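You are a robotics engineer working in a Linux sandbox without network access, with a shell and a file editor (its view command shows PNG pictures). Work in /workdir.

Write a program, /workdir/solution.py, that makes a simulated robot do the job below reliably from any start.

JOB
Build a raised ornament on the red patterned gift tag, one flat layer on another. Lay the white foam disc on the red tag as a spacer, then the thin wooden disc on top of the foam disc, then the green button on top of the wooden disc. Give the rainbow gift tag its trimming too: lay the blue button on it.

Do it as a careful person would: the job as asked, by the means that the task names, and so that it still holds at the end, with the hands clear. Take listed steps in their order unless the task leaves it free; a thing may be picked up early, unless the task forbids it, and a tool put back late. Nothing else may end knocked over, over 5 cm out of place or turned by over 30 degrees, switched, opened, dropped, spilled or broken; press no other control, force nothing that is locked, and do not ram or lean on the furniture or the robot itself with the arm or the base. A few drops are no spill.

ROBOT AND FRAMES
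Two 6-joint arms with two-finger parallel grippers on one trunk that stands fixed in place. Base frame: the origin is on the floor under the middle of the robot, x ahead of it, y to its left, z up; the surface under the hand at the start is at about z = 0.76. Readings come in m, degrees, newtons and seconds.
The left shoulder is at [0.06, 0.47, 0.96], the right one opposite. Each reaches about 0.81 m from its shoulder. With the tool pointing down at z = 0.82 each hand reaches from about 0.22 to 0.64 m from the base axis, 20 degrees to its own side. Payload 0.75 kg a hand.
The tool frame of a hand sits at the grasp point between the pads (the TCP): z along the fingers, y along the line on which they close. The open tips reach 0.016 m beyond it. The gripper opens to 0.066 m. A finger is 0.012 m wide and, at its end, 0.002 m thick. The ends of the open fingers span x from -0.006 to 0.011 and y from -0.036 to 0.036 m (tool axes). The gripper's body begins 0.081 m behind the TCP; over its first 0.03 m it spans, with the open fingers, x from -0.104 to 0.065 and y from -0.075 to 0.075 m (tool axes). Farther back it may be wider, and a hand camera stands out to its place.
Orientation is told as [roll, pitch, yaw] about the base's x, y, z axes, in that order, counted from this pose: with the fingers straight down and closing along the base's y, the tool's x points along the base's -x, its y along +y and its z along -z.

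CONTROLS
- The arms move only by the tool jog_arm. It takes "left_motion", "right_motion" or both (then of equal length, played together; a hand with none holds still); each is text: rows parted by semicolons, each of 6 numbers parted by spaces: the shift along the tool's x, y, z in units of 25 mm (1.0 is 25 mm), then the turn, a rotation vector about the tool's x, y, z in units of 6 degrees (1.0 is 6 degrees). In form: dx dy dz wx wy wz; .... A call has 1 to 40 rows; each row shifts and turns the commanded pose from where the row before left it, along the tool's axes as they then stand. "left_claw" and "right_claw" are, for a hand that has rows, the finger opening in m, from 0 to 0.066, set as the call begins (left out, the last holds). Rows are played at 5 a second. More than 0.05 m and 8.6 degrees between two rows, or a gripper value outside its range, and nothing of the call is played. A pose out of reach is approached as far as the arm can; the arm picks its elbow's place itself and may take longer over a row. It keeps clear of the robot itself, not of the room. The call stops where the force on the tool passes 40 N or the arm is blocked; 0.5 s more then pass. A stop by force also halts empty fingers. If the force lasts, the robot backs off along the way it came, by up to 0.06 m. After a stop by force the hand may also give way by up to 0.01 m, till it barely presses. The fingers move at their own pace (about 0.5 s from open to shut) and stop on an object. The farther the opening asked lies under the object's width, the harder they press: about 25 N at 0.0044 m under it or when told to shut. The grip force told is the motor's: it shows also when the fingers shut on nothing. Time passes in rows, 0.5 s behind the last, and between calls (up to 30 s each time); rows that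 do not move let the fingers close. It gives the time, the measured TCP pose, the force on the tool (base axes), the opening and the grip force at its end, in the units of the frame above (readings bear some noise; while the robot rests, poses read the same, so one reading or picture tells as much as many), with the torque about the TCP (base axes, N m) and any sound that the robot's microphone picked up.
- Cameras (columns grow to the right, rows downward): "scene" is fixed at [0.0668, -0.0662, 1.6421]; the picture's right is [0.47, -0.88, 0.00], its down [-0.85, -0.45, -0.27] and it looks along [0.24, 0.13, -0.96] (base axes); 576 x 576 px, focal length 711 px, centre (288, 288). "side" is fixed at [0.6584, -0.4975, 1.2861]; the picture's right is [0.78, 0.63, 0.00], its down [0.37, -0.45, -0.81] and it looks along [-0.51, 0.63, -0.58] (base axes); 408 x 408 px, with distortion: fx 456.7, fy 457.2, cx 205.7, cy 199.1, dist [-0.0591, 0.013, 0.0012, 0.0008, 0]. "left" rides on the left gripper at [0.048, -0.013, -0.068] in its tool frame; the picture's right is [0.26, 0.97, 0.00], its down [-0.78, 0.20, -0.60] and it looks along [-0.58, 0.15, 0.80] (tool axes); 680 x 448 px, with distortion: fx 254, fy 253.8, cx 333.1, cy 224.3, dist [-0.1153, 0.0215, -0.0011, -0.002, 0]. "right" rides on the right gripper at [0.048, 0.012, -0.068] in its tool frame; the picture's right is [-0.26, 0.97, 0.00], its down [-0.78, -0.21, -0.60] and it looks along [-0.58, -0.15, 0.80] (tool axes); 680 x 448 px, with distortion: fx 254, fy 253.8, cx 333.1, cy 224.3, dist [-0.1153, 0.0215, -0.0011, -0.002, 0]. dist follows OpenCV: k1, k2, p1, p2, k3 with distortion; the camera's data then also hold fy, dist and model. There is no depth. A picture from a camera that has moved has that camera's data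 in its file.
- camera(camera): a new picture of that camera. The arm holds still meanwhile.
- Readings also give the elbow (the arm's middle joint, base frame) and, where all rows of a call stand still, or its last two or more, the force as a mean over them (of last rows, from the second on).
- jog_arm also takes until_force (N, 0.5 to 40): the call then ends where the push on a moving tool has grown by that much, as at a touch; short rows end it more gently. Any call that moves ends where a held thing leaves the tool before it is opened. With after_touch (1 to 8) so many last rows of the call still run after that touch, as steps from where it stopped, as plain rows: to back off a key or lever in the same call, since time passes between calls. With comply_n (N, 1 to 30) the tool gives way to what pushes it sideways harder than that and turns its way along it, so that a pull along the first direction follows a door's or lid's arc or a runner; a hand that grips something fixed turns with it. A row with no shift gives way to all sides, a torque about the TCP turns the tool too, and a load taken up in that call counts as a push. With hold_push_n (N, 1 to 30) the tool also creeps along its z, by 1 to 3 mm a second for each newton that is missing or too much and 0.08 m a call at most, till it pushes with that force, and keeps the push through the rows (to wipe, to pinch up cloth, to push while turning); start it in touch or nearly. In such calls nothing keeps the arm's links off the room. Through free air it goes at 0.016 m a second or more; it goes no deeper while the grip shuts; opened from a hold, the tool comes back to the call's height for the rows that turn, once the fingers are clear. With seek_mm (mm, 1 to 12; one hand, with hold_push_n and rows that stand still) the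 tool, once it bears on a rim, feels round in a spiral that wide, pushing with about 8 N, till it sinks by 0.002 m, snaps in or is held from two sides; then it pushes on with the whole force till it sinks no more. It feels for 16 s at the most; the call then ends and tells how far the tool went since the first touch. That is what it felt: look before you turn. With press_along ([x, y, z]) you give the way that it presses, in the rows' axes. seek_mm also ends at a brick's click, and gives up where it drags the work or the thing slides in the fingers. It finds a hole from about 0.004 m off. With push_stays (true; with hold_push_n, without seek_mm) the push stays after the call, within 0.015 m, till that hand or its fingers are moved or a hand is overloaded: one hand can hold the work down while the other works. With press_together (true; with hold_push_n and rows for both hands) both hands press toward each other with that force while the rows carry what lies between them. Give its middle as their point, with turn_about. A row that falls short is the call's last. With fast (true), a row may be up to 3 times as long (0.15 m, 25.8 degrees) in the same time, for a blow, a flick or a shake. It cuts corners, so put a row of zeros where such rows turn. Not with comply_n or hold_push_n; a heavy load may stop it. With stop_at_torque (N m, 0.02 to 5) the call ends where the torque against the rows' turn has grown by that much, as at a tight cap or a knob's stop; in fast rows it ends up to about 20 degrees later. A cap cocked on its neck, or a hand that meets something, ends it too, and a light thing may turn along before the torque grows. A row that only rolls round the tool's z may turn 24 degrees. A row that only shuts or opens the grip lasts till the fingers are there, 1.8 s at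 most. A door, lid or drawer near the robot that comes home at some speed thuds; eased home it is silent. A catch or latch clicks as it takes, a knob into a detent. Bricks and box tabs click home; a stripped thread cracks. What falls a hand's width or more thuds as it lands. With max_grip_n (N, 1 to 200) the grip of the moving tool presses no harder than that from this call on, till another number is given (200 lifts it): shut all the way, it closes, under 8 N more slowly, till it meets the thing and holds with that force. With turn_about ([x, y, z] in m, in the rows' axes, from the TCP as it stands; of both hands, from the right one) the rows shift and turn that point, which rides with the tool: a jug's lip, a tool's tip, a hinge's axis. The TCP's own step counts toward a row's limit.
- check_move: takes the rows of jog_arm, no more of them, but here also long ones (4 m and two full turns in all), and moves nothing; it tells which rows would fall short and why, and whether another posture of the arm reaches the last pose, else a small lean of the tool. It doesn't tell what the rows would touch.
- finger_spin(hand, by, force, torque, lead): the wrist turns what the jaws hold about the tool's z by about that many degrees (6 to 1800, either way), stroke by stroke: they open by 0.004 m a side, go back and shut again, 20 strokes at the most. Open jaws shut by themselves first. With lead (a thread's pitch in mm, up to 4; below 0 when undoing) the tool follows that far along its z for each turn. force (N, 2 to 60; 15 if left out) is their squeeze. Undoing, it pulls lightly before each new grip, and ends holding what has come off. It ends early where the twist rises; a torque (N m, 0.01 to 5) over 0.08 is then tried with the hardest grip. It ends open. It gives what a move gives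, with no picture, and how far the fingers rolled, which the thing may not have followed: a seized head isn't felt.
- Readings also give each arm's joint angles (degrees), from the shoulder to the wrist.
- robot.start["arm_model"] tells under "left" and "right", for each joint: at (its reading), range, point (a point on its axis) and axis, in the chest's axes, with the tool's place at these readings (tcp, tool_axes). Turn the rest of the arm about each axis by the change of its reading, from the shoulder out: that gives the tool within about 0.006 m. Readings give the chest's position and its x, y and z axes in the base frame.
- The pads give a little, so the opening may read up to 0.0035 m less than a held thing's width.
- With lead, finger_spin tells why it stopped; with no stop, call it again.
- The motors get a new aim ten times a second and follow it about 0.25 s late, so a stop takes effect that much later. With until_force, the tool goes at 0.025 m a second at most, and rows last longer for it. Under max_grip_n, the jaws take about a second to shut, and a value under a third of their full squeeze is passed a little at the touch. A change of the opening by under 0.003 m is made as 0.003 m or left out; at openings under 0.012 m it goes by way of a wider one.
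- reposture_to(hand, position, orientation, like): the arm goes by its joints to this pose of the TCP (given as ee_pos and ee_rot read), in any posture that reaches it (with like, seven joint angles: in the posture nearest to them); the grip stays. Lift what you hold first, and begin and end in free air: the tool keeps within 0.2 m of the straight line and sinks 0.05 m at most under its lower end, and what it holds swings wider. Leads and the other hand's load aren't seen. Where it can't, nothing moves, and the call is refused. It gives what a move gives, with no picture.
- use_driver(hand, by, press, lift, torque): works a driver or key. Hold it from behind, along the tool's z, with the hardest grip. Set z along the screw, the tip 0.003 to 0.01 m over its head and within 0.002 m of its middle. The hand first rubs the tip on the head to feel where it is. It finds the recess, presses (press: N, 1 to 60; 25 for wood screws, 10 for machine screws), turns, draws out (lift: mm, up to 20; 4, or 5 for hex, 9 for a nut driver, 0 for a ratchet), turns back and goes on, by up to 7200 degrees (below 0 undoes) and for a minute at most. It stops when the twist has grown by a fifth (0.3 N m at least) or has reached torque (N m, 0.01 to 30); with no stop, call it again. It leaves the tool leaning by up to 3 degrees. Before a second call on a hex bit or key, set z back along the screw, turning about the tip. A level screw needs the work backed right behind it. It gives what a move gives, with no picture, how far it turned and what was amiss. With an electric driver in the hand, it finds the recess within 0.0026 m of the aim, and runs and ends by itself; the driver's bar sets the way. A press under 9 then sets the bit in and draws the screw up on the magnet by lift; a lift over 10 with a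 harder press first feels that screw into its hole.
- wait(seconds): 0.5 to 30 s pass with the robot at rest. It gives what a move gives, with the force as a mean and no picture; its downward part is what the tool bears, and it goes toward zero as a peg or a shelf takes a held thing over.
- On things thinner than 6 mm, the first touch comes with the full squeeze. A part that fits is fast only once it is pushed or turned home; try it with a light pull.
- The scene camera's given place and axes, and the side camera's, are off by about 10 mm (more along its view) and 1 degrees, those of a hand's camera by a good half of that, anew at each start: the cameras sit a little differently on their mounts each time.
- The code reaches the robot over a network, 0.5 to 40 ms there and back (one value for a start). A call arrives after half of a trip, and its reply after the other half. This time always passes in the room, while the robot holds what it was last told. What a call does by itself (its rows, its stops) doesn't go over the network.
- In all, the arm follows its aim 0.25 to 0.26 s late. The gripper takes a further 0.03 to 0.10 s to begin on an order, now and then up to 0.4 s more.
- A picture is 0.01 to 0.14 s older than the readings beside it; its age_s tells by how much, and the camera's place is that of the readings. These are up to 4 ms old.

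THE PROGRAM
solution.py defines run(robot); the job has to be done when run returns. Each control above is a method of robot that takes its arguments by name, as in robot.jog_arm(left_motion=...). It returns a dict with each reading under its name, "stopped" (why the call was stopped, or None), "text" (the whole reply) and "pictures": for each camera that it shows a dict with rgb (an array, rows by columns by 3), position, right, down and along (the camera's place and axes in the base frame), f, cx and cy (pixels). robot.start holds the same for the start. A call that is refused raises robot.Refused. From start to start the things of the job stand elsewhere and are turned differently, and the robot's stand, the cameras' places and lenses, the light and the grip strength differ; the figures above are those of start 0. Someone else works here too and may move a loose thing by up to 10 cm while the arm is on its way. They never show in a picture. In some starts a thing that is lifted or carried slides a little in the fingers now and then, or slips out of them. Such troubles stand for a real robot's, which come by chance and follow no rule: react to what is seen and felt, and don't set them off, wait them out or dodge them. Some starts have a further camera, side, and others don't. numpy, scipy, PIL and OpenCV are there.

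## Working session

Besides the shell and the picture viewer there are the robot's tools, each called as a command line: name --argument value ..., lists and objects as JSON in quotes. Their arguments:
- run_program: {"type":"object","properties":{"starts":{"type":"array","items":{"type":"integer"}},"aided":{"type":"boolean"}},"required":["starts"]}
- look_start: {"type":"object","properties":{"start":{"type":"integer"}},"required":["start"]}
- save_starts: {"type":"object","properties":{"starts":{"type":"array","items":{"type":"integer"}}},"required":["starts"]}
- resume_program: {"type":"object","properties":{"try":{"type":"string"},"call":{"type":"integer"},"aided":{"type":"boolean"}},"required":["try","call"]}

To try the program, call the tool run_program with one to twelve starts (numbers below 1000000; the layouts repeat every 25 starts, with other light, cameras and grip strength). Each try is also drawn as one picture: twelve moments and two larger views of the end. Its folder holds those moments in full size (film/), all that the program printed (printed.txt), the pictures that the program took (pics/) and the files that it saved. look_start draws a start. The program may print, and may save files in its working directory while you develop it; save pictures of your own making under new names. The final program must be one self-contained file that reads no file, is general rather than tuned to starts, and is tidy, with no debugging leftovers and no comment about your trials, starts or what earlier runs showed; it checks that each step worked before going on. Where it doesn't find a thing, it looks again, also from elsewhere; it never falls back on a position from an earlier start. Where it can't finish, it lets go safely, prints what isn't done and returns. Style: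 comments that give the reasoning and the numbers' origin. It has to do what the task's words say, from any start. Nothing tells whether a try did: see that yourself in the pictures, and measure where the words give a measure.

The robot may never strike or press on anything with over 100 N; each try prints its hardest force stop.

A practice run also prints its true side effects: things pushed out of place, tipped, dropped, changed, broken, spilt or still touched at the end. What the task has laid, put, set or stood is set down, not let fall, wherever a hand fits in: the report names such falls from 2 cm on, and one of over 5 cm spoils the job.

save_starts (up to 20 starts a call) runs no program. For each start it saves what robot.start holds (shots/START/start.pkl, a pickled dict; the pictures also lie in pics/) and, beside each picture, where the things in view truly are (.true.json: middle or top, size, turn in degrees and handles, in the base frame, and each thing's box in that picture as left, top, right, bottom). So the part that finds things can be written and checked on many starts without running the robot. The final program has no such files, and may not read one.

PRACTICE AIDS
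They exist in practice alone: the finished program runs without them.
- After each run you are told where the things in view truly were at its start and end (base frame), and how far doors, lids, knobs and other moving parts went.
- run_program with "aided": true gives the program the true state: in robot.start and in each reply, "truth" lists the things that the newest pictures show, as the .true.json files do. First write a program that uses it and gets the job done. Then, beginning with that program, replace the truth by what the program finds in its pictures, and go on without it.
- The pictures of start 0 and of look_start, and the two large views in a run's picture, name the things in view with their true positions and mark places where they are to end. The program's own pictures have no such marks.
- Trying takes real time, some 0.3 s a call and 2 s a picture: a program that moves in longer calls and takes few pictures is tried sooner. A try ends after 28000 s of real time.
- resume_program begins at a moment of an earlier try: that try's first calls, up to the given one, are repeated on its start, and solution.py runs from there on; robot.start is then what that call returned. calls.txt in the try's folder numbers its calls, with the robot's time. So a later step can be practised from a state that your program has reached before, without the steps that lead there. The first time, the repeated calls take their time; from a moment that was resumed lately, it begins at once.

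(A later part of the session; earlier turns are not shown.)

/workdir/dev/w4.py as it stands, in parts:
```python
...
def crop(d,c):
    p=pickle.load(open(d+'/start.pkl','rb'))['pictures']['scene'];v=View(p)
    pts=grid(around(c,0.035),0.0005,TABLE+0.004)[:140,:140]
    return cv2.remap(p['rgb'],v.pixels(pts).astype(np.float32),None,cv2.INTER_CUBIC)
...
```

run_program --starts '[101212,101313,101414,101515,101616,101717,101818,101919,102020,102121,102222,102323]' --aided false

```text
start 101212: the program ran to its end; ended at 275 s after 174 calls; force stops 0; side effects: none; picture: runs/033_start101212/film.png
truly, at the start (base frame, m): spare dauber foam middle [0.448, -0.114, 0.763], turned 86.0 degrees; red gift tag middle [0.255, 0.001, 0.76], turned -159.0 degrees; wooden disc middle [0.455, -0.01, 0.762], turned 30.0 degrees; green button middle [0.35, -0.147, 0.761], turned -113.0 degrees; blue button middle [0.35, 0.041, 0.761], turned -14.0 degrees; rainbow gift tag middle [0.434, 0.11, 0.761], turned 138.0 degrees; gem picker pen middle [0.562, -0.259, 0.765], turned 83.0 degrees; tweezer leg middle [0.571, -0.313, 0.764], turned to -0.0 degrees (shut 0.0, open 5.0); steel tweezers middle [0.562, -0.317, 0.764], turned 177.0 degrees; glue cap middle [0.665, -0.24, 0.77], turned -90.0 degrees; gold gem box lid middle [0.673, -0.375, 0.776], turned to -0.0 degrees (shut 0.0, open 150.0); gold gem box middle [0.675, -0.375, 0.768], turned -104.0 degrees; craft mat middle [0.665, 0.0, 0.761], turned -90.0 degrees; gold glitter word middle [0.72, -0.15, 0.763], turned -90.0 degrees; triangular gem tray middle [0.735, -0.293, 0.764], turned -78.0 degrees
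truly, at the end (base frame, m): spare dauber foam middle [0.255, 0.0, 0.764], turned 108.0 degrees; red gift tag middle [0.255, 0.001, 0.76], turned -159.0 degrees; wooden disc middle [0.255, -0.001, 0.769], turned 48.0 degrees; green button middle [0.253, -0.002, 0.773], turned -95.0 degrees; blue button middle [0.435, 0.109, 0.764], turned 0.0 degrees; rainbow gift tag middle [0.434, 0.11, 0.761], turned 138.0 degrees; green blank tag middle [0.555, 0.462, 0.76], turned -96.0 degrees; steel tweezers middle [0.562, -0.317, 0.764], turned 177.0 degrees; tweezer leg middle [0.571, -0.313, 0.764], turned to -0.0 degrees (shut 0.0, open 5.0); gem picker pen middle [0.562, -0.259, 0.765], turned 83.0 degrees; gold gem box lid middle [0.673, -0.375, 0.776], turned to -0.0 degrees (shut 0.0, open 150.0); gold gem box middle [0.675, -0.375, 0.768], turned -104.0 degrees; embossing folder lid middle [0.589, -0.704, 0.798], turned to -0.0 degrees (shut 0.0, open 115.0); press bed middle [0.59, -0.705, 0.791], slid to 0.0 (shut 0.0, open 0.21); brown blank tag middle [0.708, 0.418, 0.76], turned -88.0 degrees; glue cap middle [0.665, -0.24, 0.77], turned -90.0 degrees
truly, parts that move: tweezer leg turns from 0 (shut) to 5 (open) degrees: -0 at the start, -0 to -0 on the way, -0 at the end; gold gem box lid turns from 0 (shut) to 150 (open) degrees: -0 at the start, -0 to -0 on the way, -0 at the end; embossing folder lid turns from 0 (shut) to 115 (open) degrees: -0 at the start, -0 to -0 on the way, -0 at the end; press bed slides from 0 (shut) to 210 (open) mm: 0 at the start, 0 to 0 on the way, 0 at the end

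start 101313: the program ran to its end; ended at 273 s after 166 calls; force stops 0; side effects: none; picture: runs/033_start101313/film.png
truly, at the start (base frame, m): spare dauber foam middle [0.511, -0.174, 0.763], turned -177.0 degrees; red gift tag middle [0.418, -0.031, 0.76], turned -57.0 degrees; wooden disc middle [0.455, 0.077, 0.762], turned -84.0 degrees; green button middle [0.551, -0.209, 0.761], turned 179.0 degrees; blue button middle [0.424, 0.067, 0.761], turned 91.0 degrees; rainbow gift tag middle [0.485, 0.171, 0.761], turned 60.0 degrees; gem picker pen middle [0.661, -0.31, 0.765], turned 83.0 degrees; tweezer leg middle [0.671, -0.363, 0.764], turned to -0.0 degrees (shut 0.0, open 5.0); steel tweezers middle [0.662, -0.368, 0.764], turned 177.0 degrees; glue cap middle [0.765, -0.29, 0.77], turned -90.0 degrees
truly, at the end (base frame, m): spare dauber foam middle [0.42, -0.029, 0.764], turned -168.0 degrees; red gift tag middle [0.418, -0.031, 0.76], turned -57.0 degrees; wooden disc middle [0.421, -0.031, 0.769], turned -108.0 degrees; green button middle [0.421, -0.033, 0.773], turned -157.0 degrees; blue button middle [0.484, 0.17, 0.764], turned 103.0 degrees; rainbow gift tag middle [0.485, 0.17, 0.761], turned 60.0 degrees; green blank tag middle [0.655, 0.412, 0.76], turned -96.0 degrees; steel tweezers middle [0.662, -0.368, 0.764], turned 177.0 degrees; tweezer leg middle [0.671, -0.363, 0.764], turned to -0.0 degrees (shut 0.0, open 5.0); gem picker pen middle [0.661, -0.31, 0.765], turned 83.0 degrees
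truly, parts that move: tweezer leg turns from 0 (shut) to 5 (open) degrees: -0 at the start, -0 to -0 on the way, -0 at the end; gold gem box lid turns from 0 (shut) to 150 (open) degrees: -0 at the start, -0 to -0 on the way, -0 at the end

start 101414: the program ran to its end; ended at 298 s after 190 calls; force stops 0; side effects: none; picture: runs/033_start101414/film.png
truly, at the start (base frame, m): spare dauber foam middle [0.428, -0.082, 0.763], turned -25.0 degrees; red gift tag middle [0.376, -0.007, 0.76], turned 102.0 degrees; wooden disc middle [0.47, -0.004, 0.762], turned -62.0 degrees; green button middle [0.408, -0.166, 0.761], turned -103.0 degrees; blue button middle [0.477, 0.08, 0.761], turned -161.0 degrees; rainbow gift tag middle [0.404, 0.162, 0.761], turned -107.0 degrees; gem picker pen middle [0.611, -0.31, 0.765], turned 83.0 degrees; green blank tag middle [0.605, 0.412, 0.76], turned -96.0 degrees; tweezer leg middle [0.621, -0.363, 0.764], turned to -0.0 degrees (shut 0.0, open 5.0); steel tweezers middle [0.612, -0.368, 0.764], turned 177.0 degrees; glue cap middle [0.715, -0.29, 0.77], turned -90.0 degrees; blue blank tag middle [0.61, 0.488, 0.76], turned -85.0 degrees; white blank tag middle [0.755, 0.218, 0.76], turned -87.0 degrees; cream blank tag middle [0.75, 0.292, 0.76], turned -94.0 degrees; craft mat middle [0.715, -0.05, 0.761], turned -90.0 degrees
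truly, at the end (base frame, m): spare dauber foam middle [0.379, -0.006, 0.764], turned -12.0 degrees; red gift tag middle [0.376, -0.007, 0.76], turned 102.0 degrees; wooden disc middle [0.379, -0.007, 0.769], turned -55.0 degrees; green button middle [0.379, -0.006, 0.773], turned -68.0 degrees; blue button middle [0.405, 0.163, 0.764], turned -159.0 degrees; rainbow gift tag middle [0.404, 0.162, 0.761], turned -107.0 degrees; green blank tag middle [0.605, 0.412, 0.76], turned -96.0 degrees; blue blank tag middle [0.61, 0.488, 0.76], turned -85.0 degrees; steel tweezers middle [0.612, -0.368, 0.764], turned 177.0 degrees; tweezer leg middle [0.621, -0.363, 0.764], turned to -0.0 degrees (shut 0.0, open 5.0); gem picker pen middle [0.611, -0.31, 0.765], turned 83.0 degrees; gold gem box lid middle [0.723, -0.425, 0.776], turned to -0.0 degrees (shut 0.0, open 150.0); gold gem box middle [0.725, -0.425, 0.768], turned -104.0 degrees; glue cap middle [0.715, -0.29, 0.77], turned -90.0 degrees; brown blank tag middle [0.758, 0.368, 0.76], turned -88.0 degrees
truly, parts that move: tweezer leg turns from 0 (shut) to 5 (open) degrees: -0 at the start, -0 to -0 on the way, -0 at the end; gold gem box lid turns from 0 (shut) to 150 (open) degrees: -0 at the start, -0 to -0 on the way, -0 at the end

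start 101515: the program ran to its end; ended at 251 s after 159 calls; force stops 0; side effects: none; picture: runs/033_start101515/film.png
truly, at the start (base frame, m): spare dauber foam middle [0.339, -0.08, 0.763], turned 95.0 degrees; red gift tag middle [0.38, -0.02, 0.76], turned -90.0 degrees; wooden disc middle [0.465, 0.054, 0.762], turned 41.0 degrees; green button middle [0.368, -0.121, 0.761], turned 116.0 degrees; blue button middle [0.391, 0.155, 0.761], turned 34.0 degrees; rainbow gift tag middle [0.364, 0.083, 0.761], turned -11.0 degrees; gem picker pen middle [0.562, -0.259, 0.765], turned 83.0 degrees; tweezer leg middle [0.571, -0.313, 0.764], turned to -0.0 degrees (shut 0.0, open 5.0); steel tweezers middle [0.562, -0.317, 0.764], turned 177.0 degrees; glue cap middle [0.665, -0.24, 0.77], turned -90.0 degrees; craft mat middle [0.665, 0.0, 0.761], turned -90.0 degrees; gold glitter word middle [0.72, -0.15, 0.763], turned -90.0 degrees; craft glue bottle middle [0.724, -0.03, 0.774], turned -90.0 degrees; gold gem box lid middle [0.673, -0.375, 0.776], turned to -0.0 degrees (shut 0.0, open 150.0); gold gem box middle [0.675, -0.375, 0.768], turned -104.0 degrees; triangular gem tray middle [0.735, -0.293, 0.764], turned -78.0 degrees
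truly, at the end (base frame, m): spare dauber foam middle [0.382, -0.017, 0.764], turned 92.0 degrees; red gift tag middle [0.38, -0.02, 0.76], turned -90.0 degrees; wooden disc middle [0.382, -0.017, 0.769], turned 31.0 degrees; green button middle [0.382, -0.018, 0.773], turned 123.0 degrees; blue button middle [0.362, 0.085, 0.764], turned 49.0 degrees; rainbow gift tag middle [0.364, 0.083, 0.761], turned -11.0 degrees; green blank tag middle [0.555, 0.462, 0.76], turned -96.0 degrees; blue blank tag middle [0.56, 0.538, 0.76], turned -85.0 degrees; steel tweezers middle [0.562, -0.317, 0.764], turned 177.0 degrees; tweezer leg middle [0.571, -0.313, 0.764], turned to -0.0 degrees (shut 0.0, open 5.0); gem picker pen middle [0.562, -0.259, 0.765], turned 83.0 degrees; gold gem box lid middle [0.673, -0.375, 0.776], turned to -0.0 degrees (shut 0.0, open 150.0); gold gem box middle [0.675, -0.375, 0.768], turned -104.0 degrees; embossing folder lid middle [0.589, -0.704, 0.798], turned to -0.0 degrees (shut 0.0, open 115.0); press bed middle [0.59, -0.705, 0.791], slid to 0.0 (shut 0.0, open 0.21); glue cap middle [0.665, -0.24, 0.77], turned -90.0 degrees
truly, parts that move: tweezer leg turns from 0 (shut) to 5 (open) degrees: -0 at the start, -0 to -0 on the way, -0 at the end; gold gem box lid turns from 0 (shut) to 150 (open) degrees: -0 at the start, -0 to -0 on the way, -0 at the end; heat tool switch slides from 0 (shut) to 10 (open) mm: -0 at the start, -0 to -0 on the way, -0 at the end; embossing folder lid turns from 0 (shut) to 115 (open) degrees: -0 at the start, -0 to -0 on the way, -0 at the end; press bed slides from 0 (shut) to 210 (open) mm: 0 at the start, 0 to 0 on the way, 0 at the end

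start 101616: the program ran to its end; ended at 328 s after 199 calls; force stops 0; side effects: none; picture: runs/033_start101616/film.png
truly, at the start (base frame, m): spare dauber foam middle [0.393, -0.097, 0.763], turned 109.0 degrees; red gift tag middle [0.25, 0.02, 0.76], turned -88.0 degrees; wooden disc middle [0.46, 0.055, 0.762], turned 48.0 degrees; green button middle [0.331, -0.094, 0.761], turned -41.0 degrees; blue button middle [0.423, 0.209, 0.761], turned 165.0 degrees; rainbow gift tag middle [0.358, 0.123, 0.761], turned -10.0 degrees; gem picker pen middle [0.561, -0.26, 0.765], turned 83.0 degrees; tweezer leg middle [0.571, -0.313, 0.764], turned to -0.0 degrees (shut 0.0, open 5.0); steel tweezers middle [0.562, -0.318, 0.764], turned 177.0 degrees; glue cap middle [0.665, -0.24, 0.77], turned -90.0 degrees; craft mat middle [0.665, 0.0, 0.761], turned -90.0 degrees; white blank tag middle [0.705, 0.268, 0.76], turned -87.0 degrees; craft glue bottle middle [0.724, -0.03, 0.774], turned -90.0 degrees; clear mounting tape middle [0.726, 0.199, 0.765], turned -90.0 degrees; green blank tag middle [0.555, 0.462, 0.76], turned -96.0 degrees; gold glitter word middle [0.72, -0.15, 0.763], turned -90.0 degrees
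truly, at the end (base frame, m): spare dauber foam middle [0.254, 0.014, 0.764], turned 142.0 degrees; red gift tag middle [0.25, 0.02, 0.76], turned -88.0 degrees; wooden disc middle [0.255, 0.015, 0.769], turned 25.0 degrees; green button middle [0.258, 0.012, 0.773], turned -29.0 degrees; blue button middle [0.358, 0.124, 0.764], turned 150.0 degrees; rainbow gift tag middle [0.358, 0.123, 0.761], turned -10.0 degrees; green blank tag middle [0.555, 0.462, 0.76], turned -96.0 degrees; blue blank tag middle [0.56, 0.538, 0.76], turned -85.0 degrees; steel tweezers middle [0.562, -0.318, 0.764], turned 177.0 degrees; tweezer leg middle [0.571, -0.313, 0.764], turned to -0.0 degrees (shut 0.0, open 5.0); gem picker pen middle [0.561, -0.26, 0.765], turned 83.0 degrees; gold gem box lid middle [0.673, -0.375, 0.776], turned to -0.0 degrees (shut 0.0, open 150.0); gold gem box middle [0.675, -0.375, 0.768], turned -104.0 degrees; embossing folder lid middle [0.589, -0.704, 0.798], turned to -0.0 degrees (shut 0.0, open 115.0); press bed middle [0.59, -0.705, 0.791], slid to 0.0 (shut 0.0, open 0.21); cream blank tag middle [0.7, 0.342, 0.76], turned -94.0 degrees
truly, parts that move: tweezer leg turns from 0 (shut) to 5 (open) degrees: -0 at the start, -0 to -0 on the way, -0 at the end; gold gem box lid turns from 0 (shut) to 150 (open) degrees: -0 at the start, -0 to -0 on the way, -0 at the end; embossing folder lid turns from 0 (shut) to 115 (open) degrees: -0 at the start, -0 to -0 on the way, -0 at the end; press bed slides from 0 (shut) to 210 (open) mm: 0 at the start, 0 to 0 on the way, 0 at the end; silver gem box lid turns from 0 (shut) to 150 (open) degrees: -0 at the start, -0 to -0 on the way, -0 at the end

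start 101717: the program ran to its end; ended at 271 s after 177 calls; force stops 0; side effects: none; picture: runs/033_start101717/film.png
truly, at the start (base frame, m): spare dauber foam middle [0.443, -0.056, 0.763], turned -60.0 degrees; red gift tag middle [0.333, -0.112, 0.76], turned -158.0 degrees; wooden disc middle [0.433, -0.17, 0.762], turned -2.0 degrees; green button middle [0.381, -0.207, 0.761], turned -118.0 degrees; blue button middle [0.443, 0.098, 0.761], turned 122.0 degrees; rainbow gift tag middle [0.328, 0.072, 0.761], turned 98.0 degrees; gem picker pen middle [0.611, -0.36, 0.765], turned 83.0 degrees; tweezer leg middle [0.621, -0.413, 0.764], turned to -0.0 degrees (shut 0.0, open 5.0); craft mat middle [0.715, -0.1, 0.761], turned -90.0 degrees; glue cap middle [0.715, -0.34, 0.77], turned -90.0 degrees; craft glue bottle middle [0.774, -0.13, 0.774], turned -90.0 degrees; green blank tag middle [0.605, 0.362, 0.76], turned -96.0 degrees
truly, at the end (base frame, m): spare dauber foam middle [0.333, -0.114, 0.764], turned -58.0 degrees; red gift tag middle [0.333, -0.112, 0.76], turned -158.0 degrees; wooden disc middle [0.332, -0.115, 0.769], turned 12.0 degrees; green button middle [0.333, -0.114, 0.773], turned -106.0 degrees; blue button middle [0.329, 0.07, 0.764], turned 109.0 degrees; rainbow gift tag middle [0.328, 0.072, 0.761], turned 98.0 degrees; green blank tag middle [0.605, 0.362, 0.76], turned -96.0 degrees; steel tweezers middle [0.612, -0.418, 0.764], turned 177.0 degrees; gem picker pen middle [0.611, -0.36, 0.765], turned 83.0 degrees; tweezer leg middle [0.621, -0.413, 0.764], turned to -0.0 degrees (shut 0.0, open 5.0); gold gem box lid middle [0.723, -0.475, 0.776], turned to -0.0 degrees (shut 0.0, open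 150.0); glue cap middle [0.715, -0.34, 0.77], turned -90.0 degrees; gold gem box middle [0.725, -0.475, 0.768], turned -104.0 degrees
truly, parts that move: tweezer leg turns from 0 (shut) to 5 (open) degrees: -0 at the start, -0 to -0 on the way, -0 at the end; gold gem box lid turns from 0 (shut) to 150 (open) degrees: -0 at the start, -0 to -0 on the way, -0 at the end

start 101818: the program ran to its end; ended at 243 s after 150 calls; force stops 0; side effects: none; picture: runs/033_start101818/film.png
truly, at the start (base frame, m): spare dauber foam middle [0.464, -0.089, 0.763], turned -5.0 degrees; red gift tag middle [0.335, -0.14, 0.76], turned -56.0 degrees; wooden disc middle [0.371, -0.036, 0.762], turned -72.0 degrees; green button middle [0.404, -0.046, 0.761], turned -93.0 degrees; blue button middle [0.404, 0.031, 0.761], turned -27.0 degrees; rainbow gift tag middle [0.363, 0.135, 0.761], turned -6.0 degrees; green blank tag middle [0.555, 0.412, 0.76], turned -96.0 degrees; white blank tag middle [0.705, 0.218, 0.76], turned -87.0 degrees; cream blank tag middle [0.7, 0.292, 0.76], turned -94.0 degrees; clear mounting tape middle [0.726, 0.149, 0.765], turned -90.0 degrees; gem picker pen middle [0.561, -0.31, 0.765], turned 83.0 degrees; craft mat middle [0.665, -0.05, 0.761], turned -90.0 degrees; vellum backing middle [0.72, 0.06, 0.762], turned -90.0 degrees; blue blank tag middle [0.56, 0.488, 0.76], turned -85.0 degrees; brown blank tag middle [0.708, 0.368, 0.76], turned -88.0 degrees; tweezer leg middle [0.571, -0.363, 0.764], turned to -0.0 degrees (shut 0.0, open 5.0)
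truly, at the end (base frame, m): spare dauber foam middle [0.333, -0.143, 0.764], turned 0.0 degrees; red gift tag middle [0.335, -0.14, 0.76], turned -56.0 degrees; wooden disc middle [0.333, -0.145, 0.769], turned -84.0 degrees; green button middle [0.333, -0.146, 0.773], turned -93.0 degrees; blue button middle [0.36, 0.137, 0.764], turned -24.0 degrees; rainbow gift tag middle [0.363, 0.135, 0.761], turned -6.0 degrees; steel tweezers middle [0.562, -0.368, 0.764], turned 177.0 degrees; tweezer leg middle [0.571, -0.363, 0.764], turned to -0.0 degrees (shut 0.0, open 5.0); gem picker pen middle [0.561, -0.31, 0.765], turned 83.0 degrees; gold gem box lid middle [0.673, -0.425, 0.776], turned to -0.0 degrees (shut 0.0, open 150.0); gold gem box middle [0.675, -0.425, 0.768], turned -104.0 degrees; glue cap middle [0.665, -0.29, 0.77], turned -90.0 degrees; brown blank tag middle [0.708, 0.368, 0.76], turned -88.0 degrees; cream blank tag middle [0.7, 0.292, 0.76], turned -94.0 degrees; triangular gem tray middle [0.735, -0.343, 0.764], turned -78.0 degrees; silver gem box lid middle [0.743, -0.428, 0.776], turned to -0.0 degrees (shut 0.0, open 150.0)
truly, parts that move: tweezer leg turns from 0 (shut) to 5 (open) degrees: -0 at the start, -0 to -0 on the way, -0 at the end; gold gem box lid turns from 0 (shut) to 150 (open) degrees: -0 at the start, -0 to -0 on the way, -0 at the end; silver gem box lid turns from 0 (shut) to 150 (open) degrees: -0 at the start, -0 to -0 on the way, -0 at the end

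start 101919: the program ran to its end; ended at 292 s after 179 calls; force stops 0; side effects: none; picture: runs/033_start101919/film.png
truly, at the start (base frame, m): spare dauber foam middle [0.442, -0.15, 0.763], turned 23.0 degrees; red gift tag middle [0.318, 0.008, 0.76], turned 5.0 degrees; wooden disc middle [0.441, -0.077, 0.762], turned 33.0 degrees; green button middle [0.497, 0.044, 0.761], turned -82.0 degrees; blue button middle [0.444, 0.056, 0.761], turned -34.0 degrees; rainbow gift tag middle [0.457, 0.197, 0.761], turned 176.0 degrees; gem picker pen middle [0.612, -0.259, 0.765], turned 83.0 degrees; tweezer leg middle [0.621, -0.313, 0.764], turned to -0.0 degrees (shut 0.0, open 5.0); steel tweezers middle [0.612, -0.317, 0.764], turned 177.0 degrees; green blank tag middle [0.605, 0.462, 0.76], turned -96.0 degrees
truly, at the end (base frame, m): spare dauber foam middle [0.318, 0.01, 0.764], turned 41.0 degrees; red gift tag middle [0.318, 0.008, 0.76], turned 4.0 degrees; wooden disc middle [0.317, 0.009, 0.769], turned 49.0 degrees; green button middle [0.317, 0.009, 0.773], turned -105.0 degrees; blue button middle [0.46, 0.199, 0.764], turned -21.0 degrees; rainbow gift tag middle [0.458, 0.199, 0.761], turned 176.0 degrees; green blank tag middle [0.605, 0.462, 0.76], turned -96.0 degrees; steel tweezers middle [0.612, -0.317, 0.764], turned 177.0 degrees; tweezer leg middle [0.621, -0.313, 0.764], turned to -0.0 degrees (shut 0.0, open 5.0); gem picker pen middle [0.612, -0.259, 0.765], turned 83.0 degrees; gold gem box lid middle [0.723, -0.375, 0.776], turned to -0.0 degrees (shut 0.0, open 150.0); gold gem box middle [0.725, -0.375, 0.768], turned -104.0 degrees; embossing folder lid middle [0.639, -0.704, 0.798], turned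 to -0.0 degrees (shut 0.0, open 115.0); pink ink pad lid middle [0.735, 0.51, 0.774], turned -86.0 degrees; press bed middle [0.64, -0.705, 0.791], slid to 0.0 (shut 0.0, open 0.21); pink ink pad middle [0.735, 0.51, 0.767], turned -86.0 degrees
truly, parts that move: tweezer leg turns from 0 (shut) to 5 (open) degrees: -0 at the start, -0 to -0 on the way, -0 at the end; gold gem box lid turns from 0 (shut) to 150 (open) degrees: -0 at the start, -0 to -0 on the way, -0 at the end; embossing folder lid turns from 0 (shut) to 115 (open) degrees: -0 at the start, -0 to -0 on the way, -0 at the end; press bed slides from 0 (shut) to 210 (open) mm: 0 at the start, 0 to 0 on the way, 0 at the end

start 102020: the program ran to its end; ended at 283 s after 181 calls; force stops 0; side effects: none; picture: runs/033_start102020/film.png
truly, at the start (base frame, m): spare dauber foam middle [0.463, 0.048, 0.763], turned -166.0 degrees; red gift tag middle [0.337, -0.095, 0.76], turned -148.0 degrees; wooden disc middle [0.465, 0.158, 0.762], turned 22.0 degrees; green button middle [0.435, -0.108, 0.761], turned -97.0 degrees; blue button middle [0.389, 0.166, 0.761], turned -32.0 degrees; rainbow gift tag middle [0.295, 0.124, 0.761], turned 36.0 degrees; gem picker pen middle [0.562, -0.259, 0.765], turned 83.0 degrees; tweezer leg middle [0.571, -0.313, 0.764], turned to -0.0 degrees (shut 0.0, open 5.0); steel tweezers middle [0.562, -0.317, 0.764], turned 177.0 degrees; green blank tag middle [0.555, 0.462, 0.76], turned -96.0 degrees; white blank tag middle [0.705, 0.268, 0.76], turned -87.0 degrees; craft mat middle [0.665, 0.0, 0.761], turned -90.0 degrees; clear mounting tape middle [0.726, 0.199, 0.765], turned -90.0 degrees; vellum backing middle [0.72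, 0.11, 0.762], turned -90.0 degrees; glue cap middle [0.665, -0.24, 0.77], turned -90.0 degrees; cream blank tag middle [0.7, 0.342, 0.76], turned -94.0 degrees
truly, at the end (base frame, m): spare dauber foam middle [0.343, -0.101, 0.764], turned -176.0 degrees; red gift tag middle [0.337, -0.095, 0.76], turned -148.0 degrees; wooden disc middle [0.343, -0.102, 0.769], turned -2.0 degrees; green button middle [0.344, -0.103, 0.773], turned -88.0 degrees; blue button middle [0.295, 0.128, 0.764], turned -45.0 degrees; rainbow gift tag middle [0.295, 0.124, 0.761], turned 37.0 degrees; green blank tag middle [0.555, 0.462, 0.76], turned -96.0 degrees; blue blank tag middle [0.56, 0.538, 0.76], turned -85.0 degrees; steel tweezers middle [0.562, -0.317, 0.764], turned 177.0 degrees; tweezer leg middle [0.571, -0.313, 0.764], turned to -0.0 degrees (shut 0.0, open 5.0); gem picker pen middle [0.562, -0.259, 0.765], turned 83.0 degrees; gold gem box lid middle [0.673, -0.375, 0.776], turned to -0.0 degrees (shut 0.0, open 150.0); gold gem box middle [0.675, -0.375, 0.768], turned -104.0 degrees; pink ink pad lid middle [0.685, 0.51, 0.774], turned -86.0 degrees; pink ink pad middle [0.685, 0.51, 0.767], turned -86.0 degrees; embossing folder lid middle [0.589, -0.704, 0.798], turned to -0.0 degrees (shut 0.0, open 115.0)
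truly, parts that move: tweezer leg turns from 0 (shut) to 5 (open) degrees: -0 at the start, -0 to -0 on the way, -0 at the end; gold gem box lid turns from 0 (shut) to 150 (open) degrees: -0 at the start, -0 to -0 on the way, -0 at the end; embossing folder lid turns from 0 (shut) to 115 (open) degrees: -0 at the start, -0 to -0 on the way, -0 at the end; press bed slides from 0 (shut) to 210 (open) mm: 0 at the start, 0 to 0 on the way, 0 at the end; silver gem box lid turns from 0 (shut) to 150 (open) degrees: -0 at the start, -0 to -0 on the way, -0 at the end

start 102121: the program ran to its end; ended at 401 s after 248 calls; force stops 0; side effects: none; picture: runs/033_start102121/film.png
truly, at the start (base frame, m): spare dauber foam middle [0.426, -0.068, 0.763], turned 80.0 degrees; red gift tag middle [0.298, 0.036, 0.76], turned -133.0 degrees; wooden disc middle [0.429, 0.101, 0.762], turned -80.0 degrees; green button middle [0.463, -0.134, 0.761], turned -106.0 degrees; blue button middle [0.393, 0.243, 0.761], turned 96.0 degrees; rainbow gift tag middle [0.394, 0.178, 0.761], turned 78.0 degrees; gem picker pen middle [0.561, -0.21, 0.765], turned 83.0 degrees; tweezer leg middle [0.571, -0.263, 0.764], turned to -0.0 degrees (shut 0.0, open 5.0); steel tweezers middle [0.562, -0.268, 0.764], turned 177.0 degrees; glue cap middle [0.665, -0.19, 0.77], turned -90.0 degrees; craft mat middle [0.665, 0.05, 0.761], turned -90.0 degrees; gold glitter word middle [0.72, -0.1, 0.763], turned -90.0 degrees; craft glue bottle middle [0.724, 0.02, 0.774], turned -90.0 degrees; gold gem box lid middle [0.673, -0.325, 0.776], turned to -0.0 degrees (shut 0.0, open 150.0)
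truly, at the end (base frame, m): spare dauber foam middle [0.3, 0.046, 0.764], turned 103.0 degrees; red gift tag middle [0.299, 0.037, 0.76], turned -133.0 degrees; wooden disc middle [0.3, 0.047, 0.769], turned -85.0 degrees; green button middle [0.3, 0.048, 0.773], turned -93.0 degrees; blue button middle [0.392, 0.179, 0.764], turned 89.0 degrees; rainbow gift tag middle [0.394, 0.178, 0.761], turned 78.0 degrees; steel tweezers middle [0.562, -0.268, 0.764], turned 177.0 degrees; tweezer leg middle [0.571, -0.263, 0.764], turned to -0.0 degrees (shut 0.0, open 5.0); gem picker pen middle [0.561, -0.21, 0.765], turned 83.0 degrees; embossing folder lid middle [0.589, -0.654, 0.798], turned to -0.0 degrees (shut 0.0, open 115.0); press bed middle [0.59, -0.655, 0.791], slid to 0.0 (shut 0.0, open 0.21); gold gem box lid middle [0.673, -0.325, 0.776], turned to -0.0 degrees (shut 0.0, open 150.0); gold gem box middle [0.675, -0.325, 0.768], turned -104.0 degrees; cream blank tag middle [0.7, 0.392, 0.76], turned -94.0 degrees; silver gem box lid middle [0.743, -0.328, 0.776], turned to -0.0 degrees (shut 0.0, open 150.0); hole punch lever middle [0.768, -0.413, 0.805], turned to -0.0 degrees (shut 0.0, open 21.0)
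truly, parts that move: tweezer leg turns from 0 (shut) to 5 (open) degrees: -0 at the start, -0 to -0 on the way, -0 at the end; gold gem box lid turns from 0 (shut) to 150 (open) degrees: -0 at the start, -0 to -0 on the way, -0 at the end; embossing folder lid turns from 0 (shut) to 115 (open) degrees: -0 at the start, -0 to -0 on the way, -0 at the end; press bed slides from 0 (shut) to 210 (open) mm: 0 at the start, 0 to 0 on the way, 0 at the end; silver gem box lid turns from 0 (shut) to 150 (open) degrees: -0 at the start, -0 to -0 on the way, -0 at the end; hole punch lever turns from 0 (shut) to 21 (open) degrees: -0 at the start, -0 to -0 on the way, -0 at the end
A move failed: stopped in row 6 (left hand): the held thing left the tool; the commanded pose is now the measured one.

start 102222: the program ran to its end; ended at 283 s after 182 calls; force stops 0; side effects: none; picture: runs/033_start102222/film.png
truly, at the start (base frame, m): spare dauber foam middle [0.447, -0.126, 0.763], turned -134.0 degrees; red gift tag middle [0.416, -0.043, 0.76], turned -103.0 degrees; wooden disc middle [0.503, 0.049, 0.762], turned -79.0 degrees; green button middle [0.5, -0.073, 0.761], turned -103.0 degrees; blue button middle [0.497, 0.195, 0.761], turned 171.0 degrees; rainbow gift tag middle [0.312, 0.126, 0.761], turned 75.0 degrees; gem picker pen middle [0.611, -0.26, 0.765], turned 83.0 degrees; tweezer leg middle [0.621, -0.313, 0.764], turned to -0.0 degrees (shut 0.0, open 5.0); steel tweezers middle [0.612, -0.318, 0.764], turned 177.0 degrees; glue cap middle [0.715, -0.24, 0.77], turned -90.0 degrees; craft mat middle [0.715, 0.0, 0.761], turned -90.0 degrees; gold glitter word middle [0.77, -0.15, 0.763], turned -90.0 degrees; craft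 glue bottle middle [0.774, -0.03, 0.774], turned -90.0 degrees; green blank tag middle [0.605, 0.462, 0.76], turned -96.0 degrees; gold gem box lid middle [0.723, -0.375, 0.776], turned to -0.0 degrees (shut 0.0, open 150.0); gold gem box middle [0.725, -0.375, 0.768], turned -104.0 degrees
truly, at the end (base frame, m): spare dauber foam middle [0.419, -0.041, 0.764], turned -121.0 degrees; red gift tag middle [0.416, -0.043, 0.76], turned -103.0 degrees; wooden disc middle [0.419, -0.04, 0.769], turned -101.0 degrees; green button middle [0.419, -0.039, 0.773], turned -94.0 degrees; blue button middle [0.315, 0.128, 0.764], turned 148.0 degrees; rainbow gift tag middle [0.313, 0.126, 0.761], turned 75.0 degrees; green blank tag middle [0.605, 0.462, 0.76], turned -96.0 degrees; blue blank tag middle [0.61, 0.538, 0.76], turned -85.0 degrees; steel tweezers middle [0.612, -0.318, 0.764], turned 177.0 degrees; tweezer leg middle [0.621, -0.313, 0.764], turned to -0.0 degrees (shut 0.0, open 5.0); gem picker pen middle [0.611, -0.26, 0.765], turned 83.0 degrees; gold gem box lid middle [0.723, -0.375, 0.776], turned to -0.0 degrees (shut 0.0, open 150.0); gold gem box middle [0.725, -0.375, 0.768], turned -104.0 degrees; embossing folder lid middle [0.639, -0.704, 0.798], turned to -0.0 degrees (shut 0.0, open 115.0); press bed middle [0.64, -0.705, 0.791], slid to 0.0 (shut 0.0, open 0.21); pink ink pad lid middle [0.735, 0.51, 0.774], turned -86.0 degrees
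truly, parts that move: tweezer leg turns from 0 (shut) to 5 (open) degrees: -0 at the start, -0 to -0 on the way, -0 at the end; gold gem box lid turns from 0 (shut) to 150 (open) degrees: -0 at the start, -0 to -0 on the way, -0 at the end; embossing folder lid turns from 0 (shut) to 115 (open) degrees: -0 at the start, -0 to -0 on the way, -0 at the end; press bed slides from 0 (shut) to 210 (open) mm: 0 at the start, 0 to 0 on the way, 0 at the end

start 102323: the program ran to its end; ended at 279 s after 171 calls; force stops 0; side effects: none; picture: runs/033_start102323/film.png
truly, at the start (base frame, m): spare dauber foam middle [0.501, -0.118, 0.763], turned 6.0 degrees; red gift tag middle [0.369, -0.123, 0.76], turned -73.0 degrees; wooden disc middle [0.417, -0.033, 0.762], turned -138.0 degrees; green button middle [0.482, -0.214, 0.761], turned -97.0 degrees; blue button middle [0.396, 0.116, 0.761], turned -81.0 degrees; rainbow gift tag middle [0.45, 0.235, 0.761], turned -30.0 degrees; gem picker pen middle [0.612, -0.259, 0.765], turned 83.0 degrees; tweezer leg middle [0.621, -0.313, 0.764], turned to -0.0 degrees (shut 0.0, open 5.0); steel tweezers middle [0.612, -0.317, 0.764], turned 177.0 degrees; glue cap middle [0.715, -0.24, 0.77], turned -90.0 degrees; gold gem box lid middle [0.723, -0.375, 0.776], turned to -0.0 degrees (shut 0.0, open 150.0); craft mat middle [0.715, 0.0, 0.761], turned -90.0 degrees
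truly, at the end (base frame, m): spare dauber foam middle [0.369, -0.123, 0.764], turned 11.0 degrees; red gift tag middle [0.369, -0.123, 0.76], turned -73.0 degrees; wooden disc middle [0.369, -0.124, 0.769], turned -141.0 degrees; green button middle [0.369, -0.125, 0.773], turned -82.0 degrees; blue button middle [0.45, 0.236, 0.764], turned -66.0 degrees; rainbow gift tag middle [0.45, 0.235, 0.761], turned -30.0 degrees; green blank tag middle [0.605, 0.462, 0.76], turned -96.0 degrees; steel tweezers middle [0.612, -0.317, 0.764], turned 177.0 degrees; tweezer leg middle [0.621, -0.313, 0.764], turned to -0.0 degrees (shut 0.0, open 5.0); gem picker pen middle [0.612, -0.259, 0.765], turned 83.0 degrees; gold gem box lid middle [0.723, -0.375, 0.776], turned to -0.0 degrees (shut 0.0, open 150.0); gold gem box middle [0.725, -0.375, 0.768], turned -104.0 degrees; embossing folder lid middle [0.639, -0.704, 0.798], turned to -0.0 degrees (shut 0.0, open 115.0); pink ink pad lid middle [0.735, 0.51, 0.774], turned -86.0 degrees; press bed middle [0.64, -0.705, 0.791], slid to 0.0 (shut 0.0, open 0.21); pink ink pad middle [0.735, 0.51, 0.767], turned -86.0 degrees
truly, parts that move: tweezer leg turns from 0 (shut) to 5 (open) degrees: -0 at the start, -0 to -0 on the way, -0 at the end; gold gem box lid turns from 0 (shut) to 150 (open) degrees: -0 at the start, -0 to -0 on the way, -0 at the end; embossing folder lid turns from 0 (shut) to 115 (open) degrees: -0 at the start, -0 to -0 on the way, -0 at the end; press bed slides from 0 (shut) to 210 (open) mm: 0 at the start, 0 to 0 on the way, 0 at the end
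```

View /workdir/runs/033_start102121/film.png

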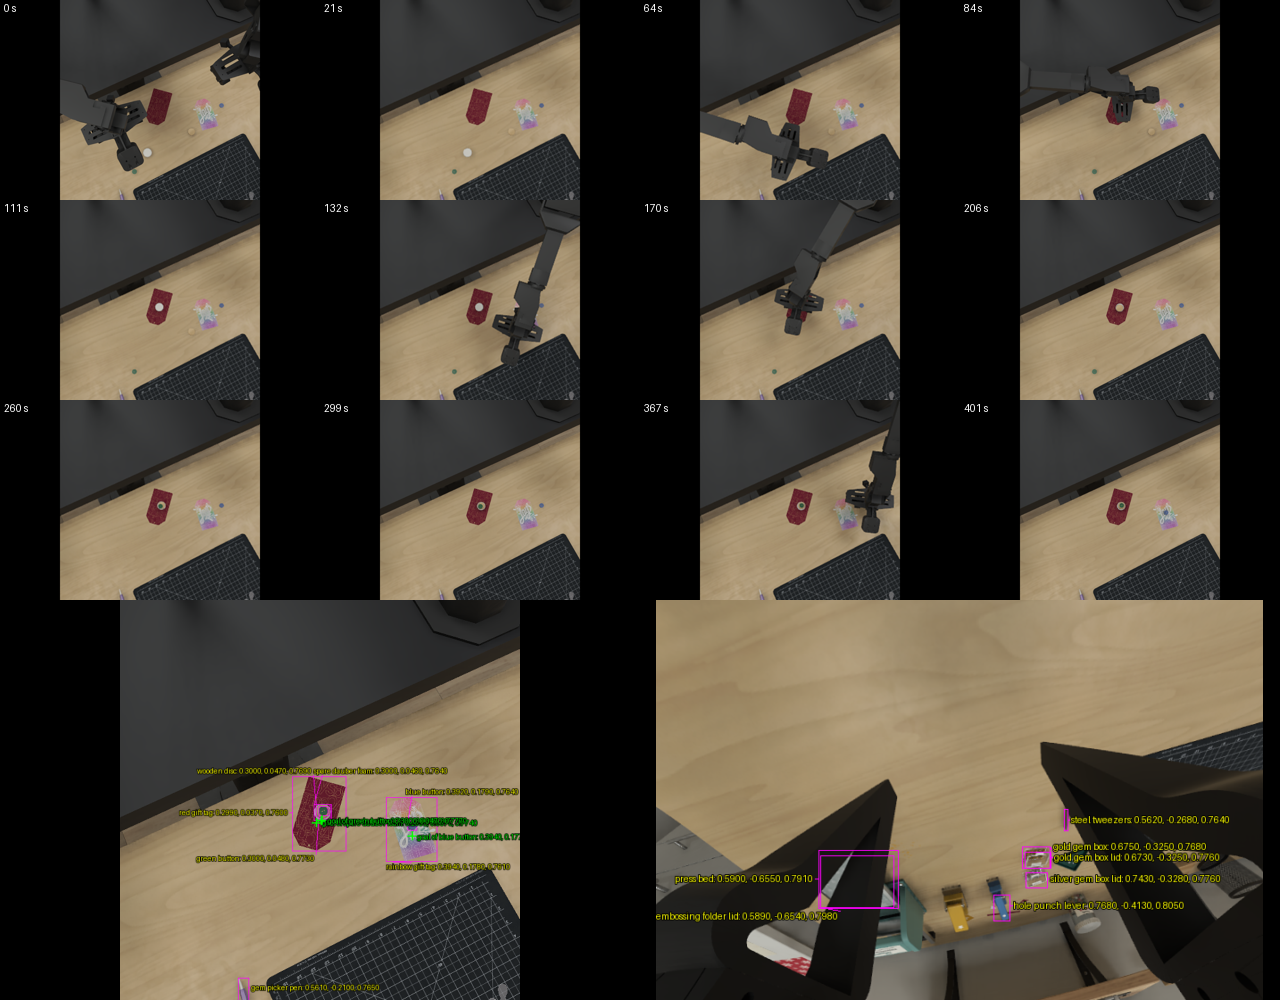

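run_program --starts '[102424]' --aided false

```text
start 102424: the program ran to its end; ended at 256 s after 167 calls; force stops 0; side effects: none; picture: runs/034_start102424/film.png
truly, at the start (base frame, m): spare dauber foam middle [0.451, -0.097, 0.763], turned -131.0 degrees; red gift tag middle [0.314, -0.071, 0.76], turned 89.0 degrees; wooden disc middle [0.423, -0.037, 0.762], turned 14.0 degrees; green button middle [0.39, -0.071, 0.761], turned 7.0 degrees; blue button middle [0.459, 0.192, 0.761], turned -101.0 degrees; rainbow gift tag middle [0.346, 0.198, 0.761], turned -121.0 degrees; gem picker pen middle [0.561, -0.21, 0.765], turned 83.0 degrees; tweezer leg middle [0.571, -0.263, 0.764], turned to -0.0 degrees (shut 0.0, open 5.0); steel tweezers middle [0.562, -0.268, 0.764], turned 177.0 degrees; glue cap middle [0.665, -0.19, 0.77], turned -90.0 degrees; white blank tag middle [0.705, 0.318, 0.76], turned -87.0 degrees; clear mounting tape middle [0.726, 0.249, 0.765], turned -90.0 degrees; vellum backing middle [0.72, 0.16, 0.762], turned -90.0 degrees; craft mat middle [0.665, 0.05, 0.761], turned -90.0 degrees; green blank tag middle [0.555, 0.512, 0.76], turned -96.0 degrees; cream blank tag middle [0.7, 0.392, 0.76], turned -94.0 degrees
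truly, at the end (base frame, m): spare dauber foam middle [0.313, -0.073, 0.764], turned -114.0 degrees; red gift tag middle [0.314, -0.071, 0.76], turned 89.0 degrees; wooden disc middle [0.313, -0.074, 0.769], turned 23.0 degrees; green button middle [0.312, -0.076, 0.773], turned 67.0 degrees; blue button middle [0.348, 0.199, 0.764], turned -109.0 degrees; rainbow gift tag middle [0.346, 0.198, 0.761], turned -121.0 degrees; steel tweezers middle [0.562, -0.268, 0.764], turned 177.0 degrees; tweezer leg middle [0.571, -0.263, 0.764], turned to -0.0 degrees (shut 0.0, open 5.0); gem picker pen middle [0.561, -0.21, 0.765], turned 83.0 degrees; embossing folder lid middle [0.589, -0.654, 0.798], turned to -0.0 degrees (shut 0.0, open 115.0); press bed middle [0.59, -0.655, 0.791], slid to 0.0 (shut 0.0, open 0.21); gold gem box lid middle [0.673, -0.325, 0.776], turned to -0.0 degrees (shut 0.0, open 150.0); gold gem box middle [0.675, -0.325, 0.768], turned -104.0 degrees; cream blank tag middle [0.7, 0.392, 0.76], turned -94.0 degrees; brown blank tag middle [0.708, 0.468, 0.76], turned -88.0 degrees; white blank tag middle [0.705, 0.318, 0.76], turned -87.0 degrees
truly, parts that move: tweezer leg turns from 0 (shut) to 5 (open) degrees: -0 at the start, -0 to -0 on the way, -0 at the end; gold gem box lid turns from 0 (shut) to 150 (open) degrees: -0 at the start, -0 to -0 on the way, -0 at the end; embossing folder lid turns from 0 (shut) to 115 (open) degrees: -0 at the start, -0 to -0 on the way, -0 at the end; press bed slides from 0 (shut) to 210 (open) mm: 0 at the start, 0 to 0 on the way, 0 at the end
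```

```bash
cd /workdir && for d in runs/033_*; do echo "$d: $(cat $d/printed.txt | tr '\n' ' ' | cut -c1-300)"; done; ls runs/033_start102121/pics | grep png | tr '\n' ' '; grep -n camera runs/033_start102121/calls.txt | tr '\n' ';'
```

```text
runs/033_start101212: 
runs/033_start101313: 
runs/033_start101414: 
runs/033_start101515: 
runs/033_start101616: 
runs/033_start101717: 
runs/033_start101818: 
runs/033_start101919: 
runs/033_start102020: 
runs/033_start102121: A move failed: stopped in row 6 (left hand): the held thing left the tool; the commanded pose is now the measured one. 
runs/033_start102222: 
runs/033_start102323: 
000_left.png 000_right.png 000_scene.png 000_side.png 004_scene.png 006_left.png 009_left.png 011_left.png 017_right.png 019_right.png 021_right.png 025_scene.png 029_right.png 033_right.png 045_right.png 046_scene.png 065_right.png 070_scene.png 074_left.png 079_left.png 089_left.png 098_scene.png 102_left.png 109_left.png 117_left.png 119_left.png 132_left.png 137_scene.png 140_right.png 146_right.png 158_right.png 168_right.png 172_right.png 177_scene.png 180_right.png 184_right.png 198_right.png 202_scene.png 205_left.png 208_left.png 219_left.png 226_left.png 234_left.png 237_left.png 240_scene.png 243_left.png 248_left.png 260_left.png 261_scene.png 277_left.png 281_scene.png 3:3 8.2 s camera;5:5 12.0 s camera;7:7 13.8 s camera;9:9 15.5 s camera;13:13 31.9 s camera;15:15 33.7 s camera;17:17 35.5 s camera;20:20 55.9 s camera;23:23 65.5 s camera;26:26 69.6 s camera;36:36 83.9 s camera;37:37 84.4 s camera;53:53 101.3 s camera;57:57 111.1 s camera;60:60 119.3 s camera;64:64 125.2 s camera;73:73 136.9 s camera;80:80 152.0 s camera;83:83 161.2 s camera;89:89 170.3 s camera;96:96 181.2 s camera;98:98 183.3 s camera;110:110 197.1 s camera;114:114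 206.0 s camera;117:117 214.3 s camera;122:122 221.9 s camera;133:133 236.2 s camera;142:142 245.7 s camera;146:146 250.1 s camera;150:150 259.9 s camera;153:153 270.3 s camera;156:156 274.3 s camera;169:169 289.0 s camera;173:173 298.8 s camera;176:176 308.3 s camera;179:179 312.5 s camera;189:189 322.9 s camera;196:196 329.8 s camera;203:203 337.4 s camera;206:206 340.5 s camera;209:209 348.2 s camera;212:212 355.9 s camera;217:217 363.3 s camera;228:228 375.1 s camera;229:229 375.5 s camera;245:245 394.8 s camera;248:248 401.0 s camera;
```

```bash
cd /workdir && python3 - <<'P'
from PIL import Image, ImageDraw
d='runs/033_start102121/pics/'
names=['070_scene','089_left','098_scene','119_left','137_scene','177_scene','202_scene','219_left','226_left','234_left','237_left','240_scene','248_left','260_left','277_left','281_scene']
W,H=340,260
sheet=Image.new('RGB',(W*4,H*4))
for i,n in enumerate(names):
    im=Image.open(d+n+'.png').convert('RGB')
    im=im.crop((200,220,540,480)) if 'scene' in n else im.crop((170,60,510,320))
    ImageDraw.Draw(im).text((4,4),n,fill=(255,255,0))
    sheet.paste(im,((i%4)*W,(i//4)*H))
sheet.save('dev/slip_102121.png')
P
sed -n '70,80p;186,210p' runs/033_start102121/calls.txt | tr '\n' ';'; md5sum solution.py dev/final_v2.py runs/034_start102424/solution.py
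```

```text
70 132.2 s jog_arm;71 133.6 s jog_arm;72 136.9 s jog_arm;73 136.9 s camera;74 139.1 s jog_arm;75 140.8 s jog_arm;76 143.4 s jog_arm;77 144.9 s jog_arm;78 146.7 s jog_arm;79 152.0 s jog_arm;80 152.0 s camera;186 320.1 s jog_arm;187 321.5 s jog_arm;188 322.8 s jog_arm;189 322.9 s camera;190 325.1 s jog_arm;191 326.8 s jog_arm;192 327.6 s jog_arm;193 328.3 s jog_arm;194 329.1 s jog_arm;195 329.8 s jog_arm;196 329.8 s camera;197 331.7 s jog_arm;198 333.5 s jog_arm;199 335.2 s jog_arm;200 335.9 s jog_arm;201 336.7 s jog_arm;202 337.4 s jog_arm;203 337.4 s camera;204 338.9 s jog_arm;205 340.5 s jog_arm;206 340.5 s camera;207 343.0 s jog_arm;208 348.2 s jog_arm;209 348.2 s camera;210 354.1 s jog_arm;89e203f6f301150bdfc6339e864b1233  solution.py
89e203f6f301150bdfc6339e864b1233  dev/final_v2.py
89e203f6f301150bdfc6339e864b1233  runs/034_start102424/solution.py
```

View /workdir/dev/slip_102121.png

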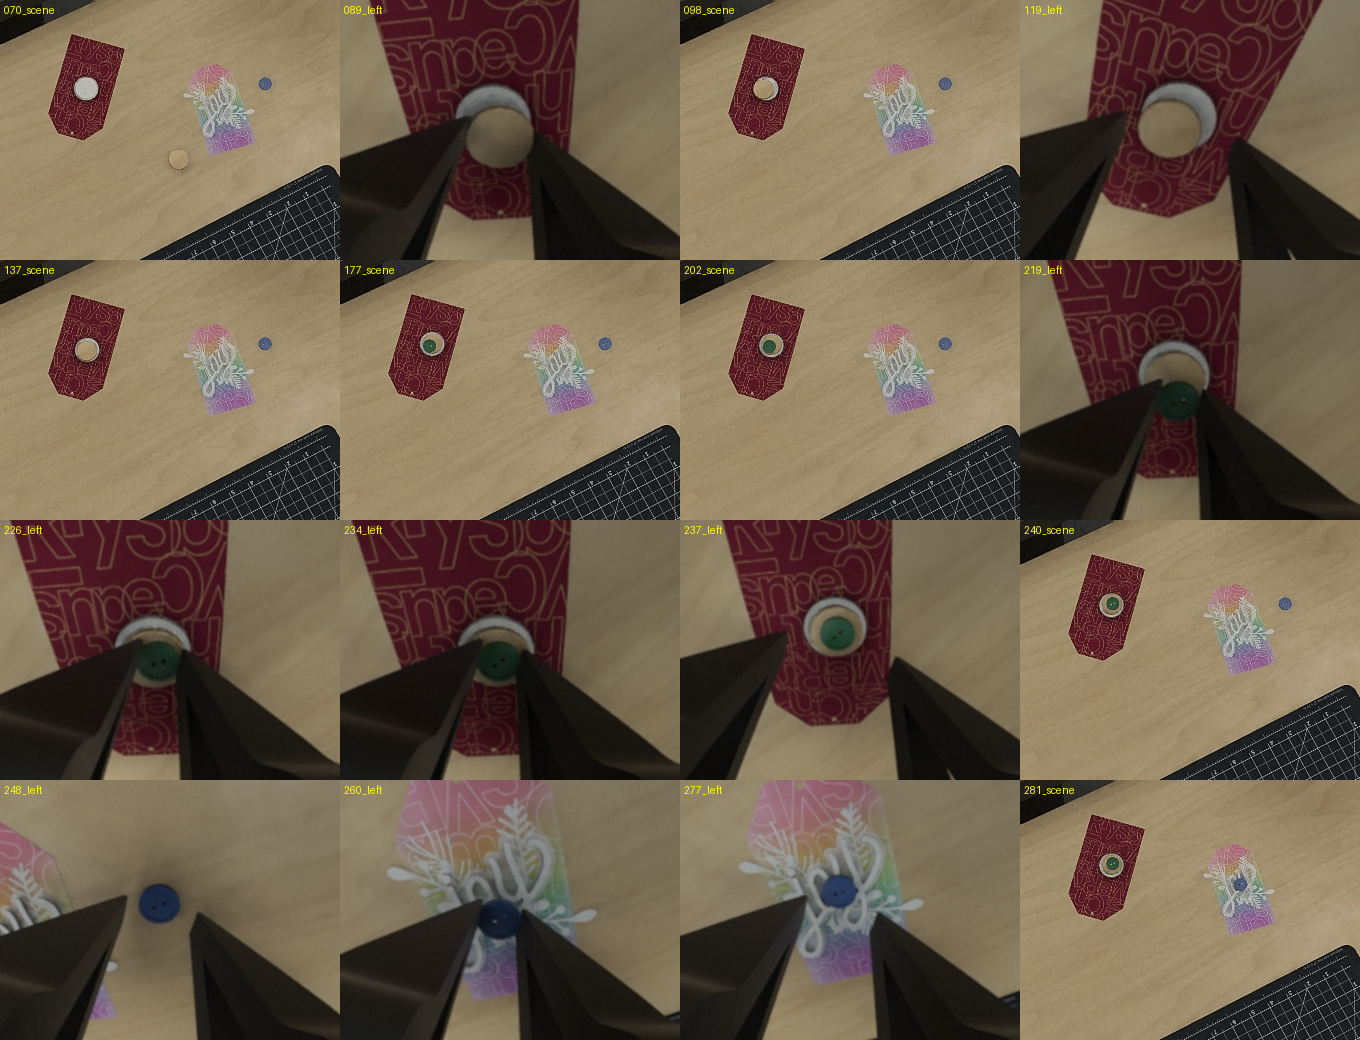

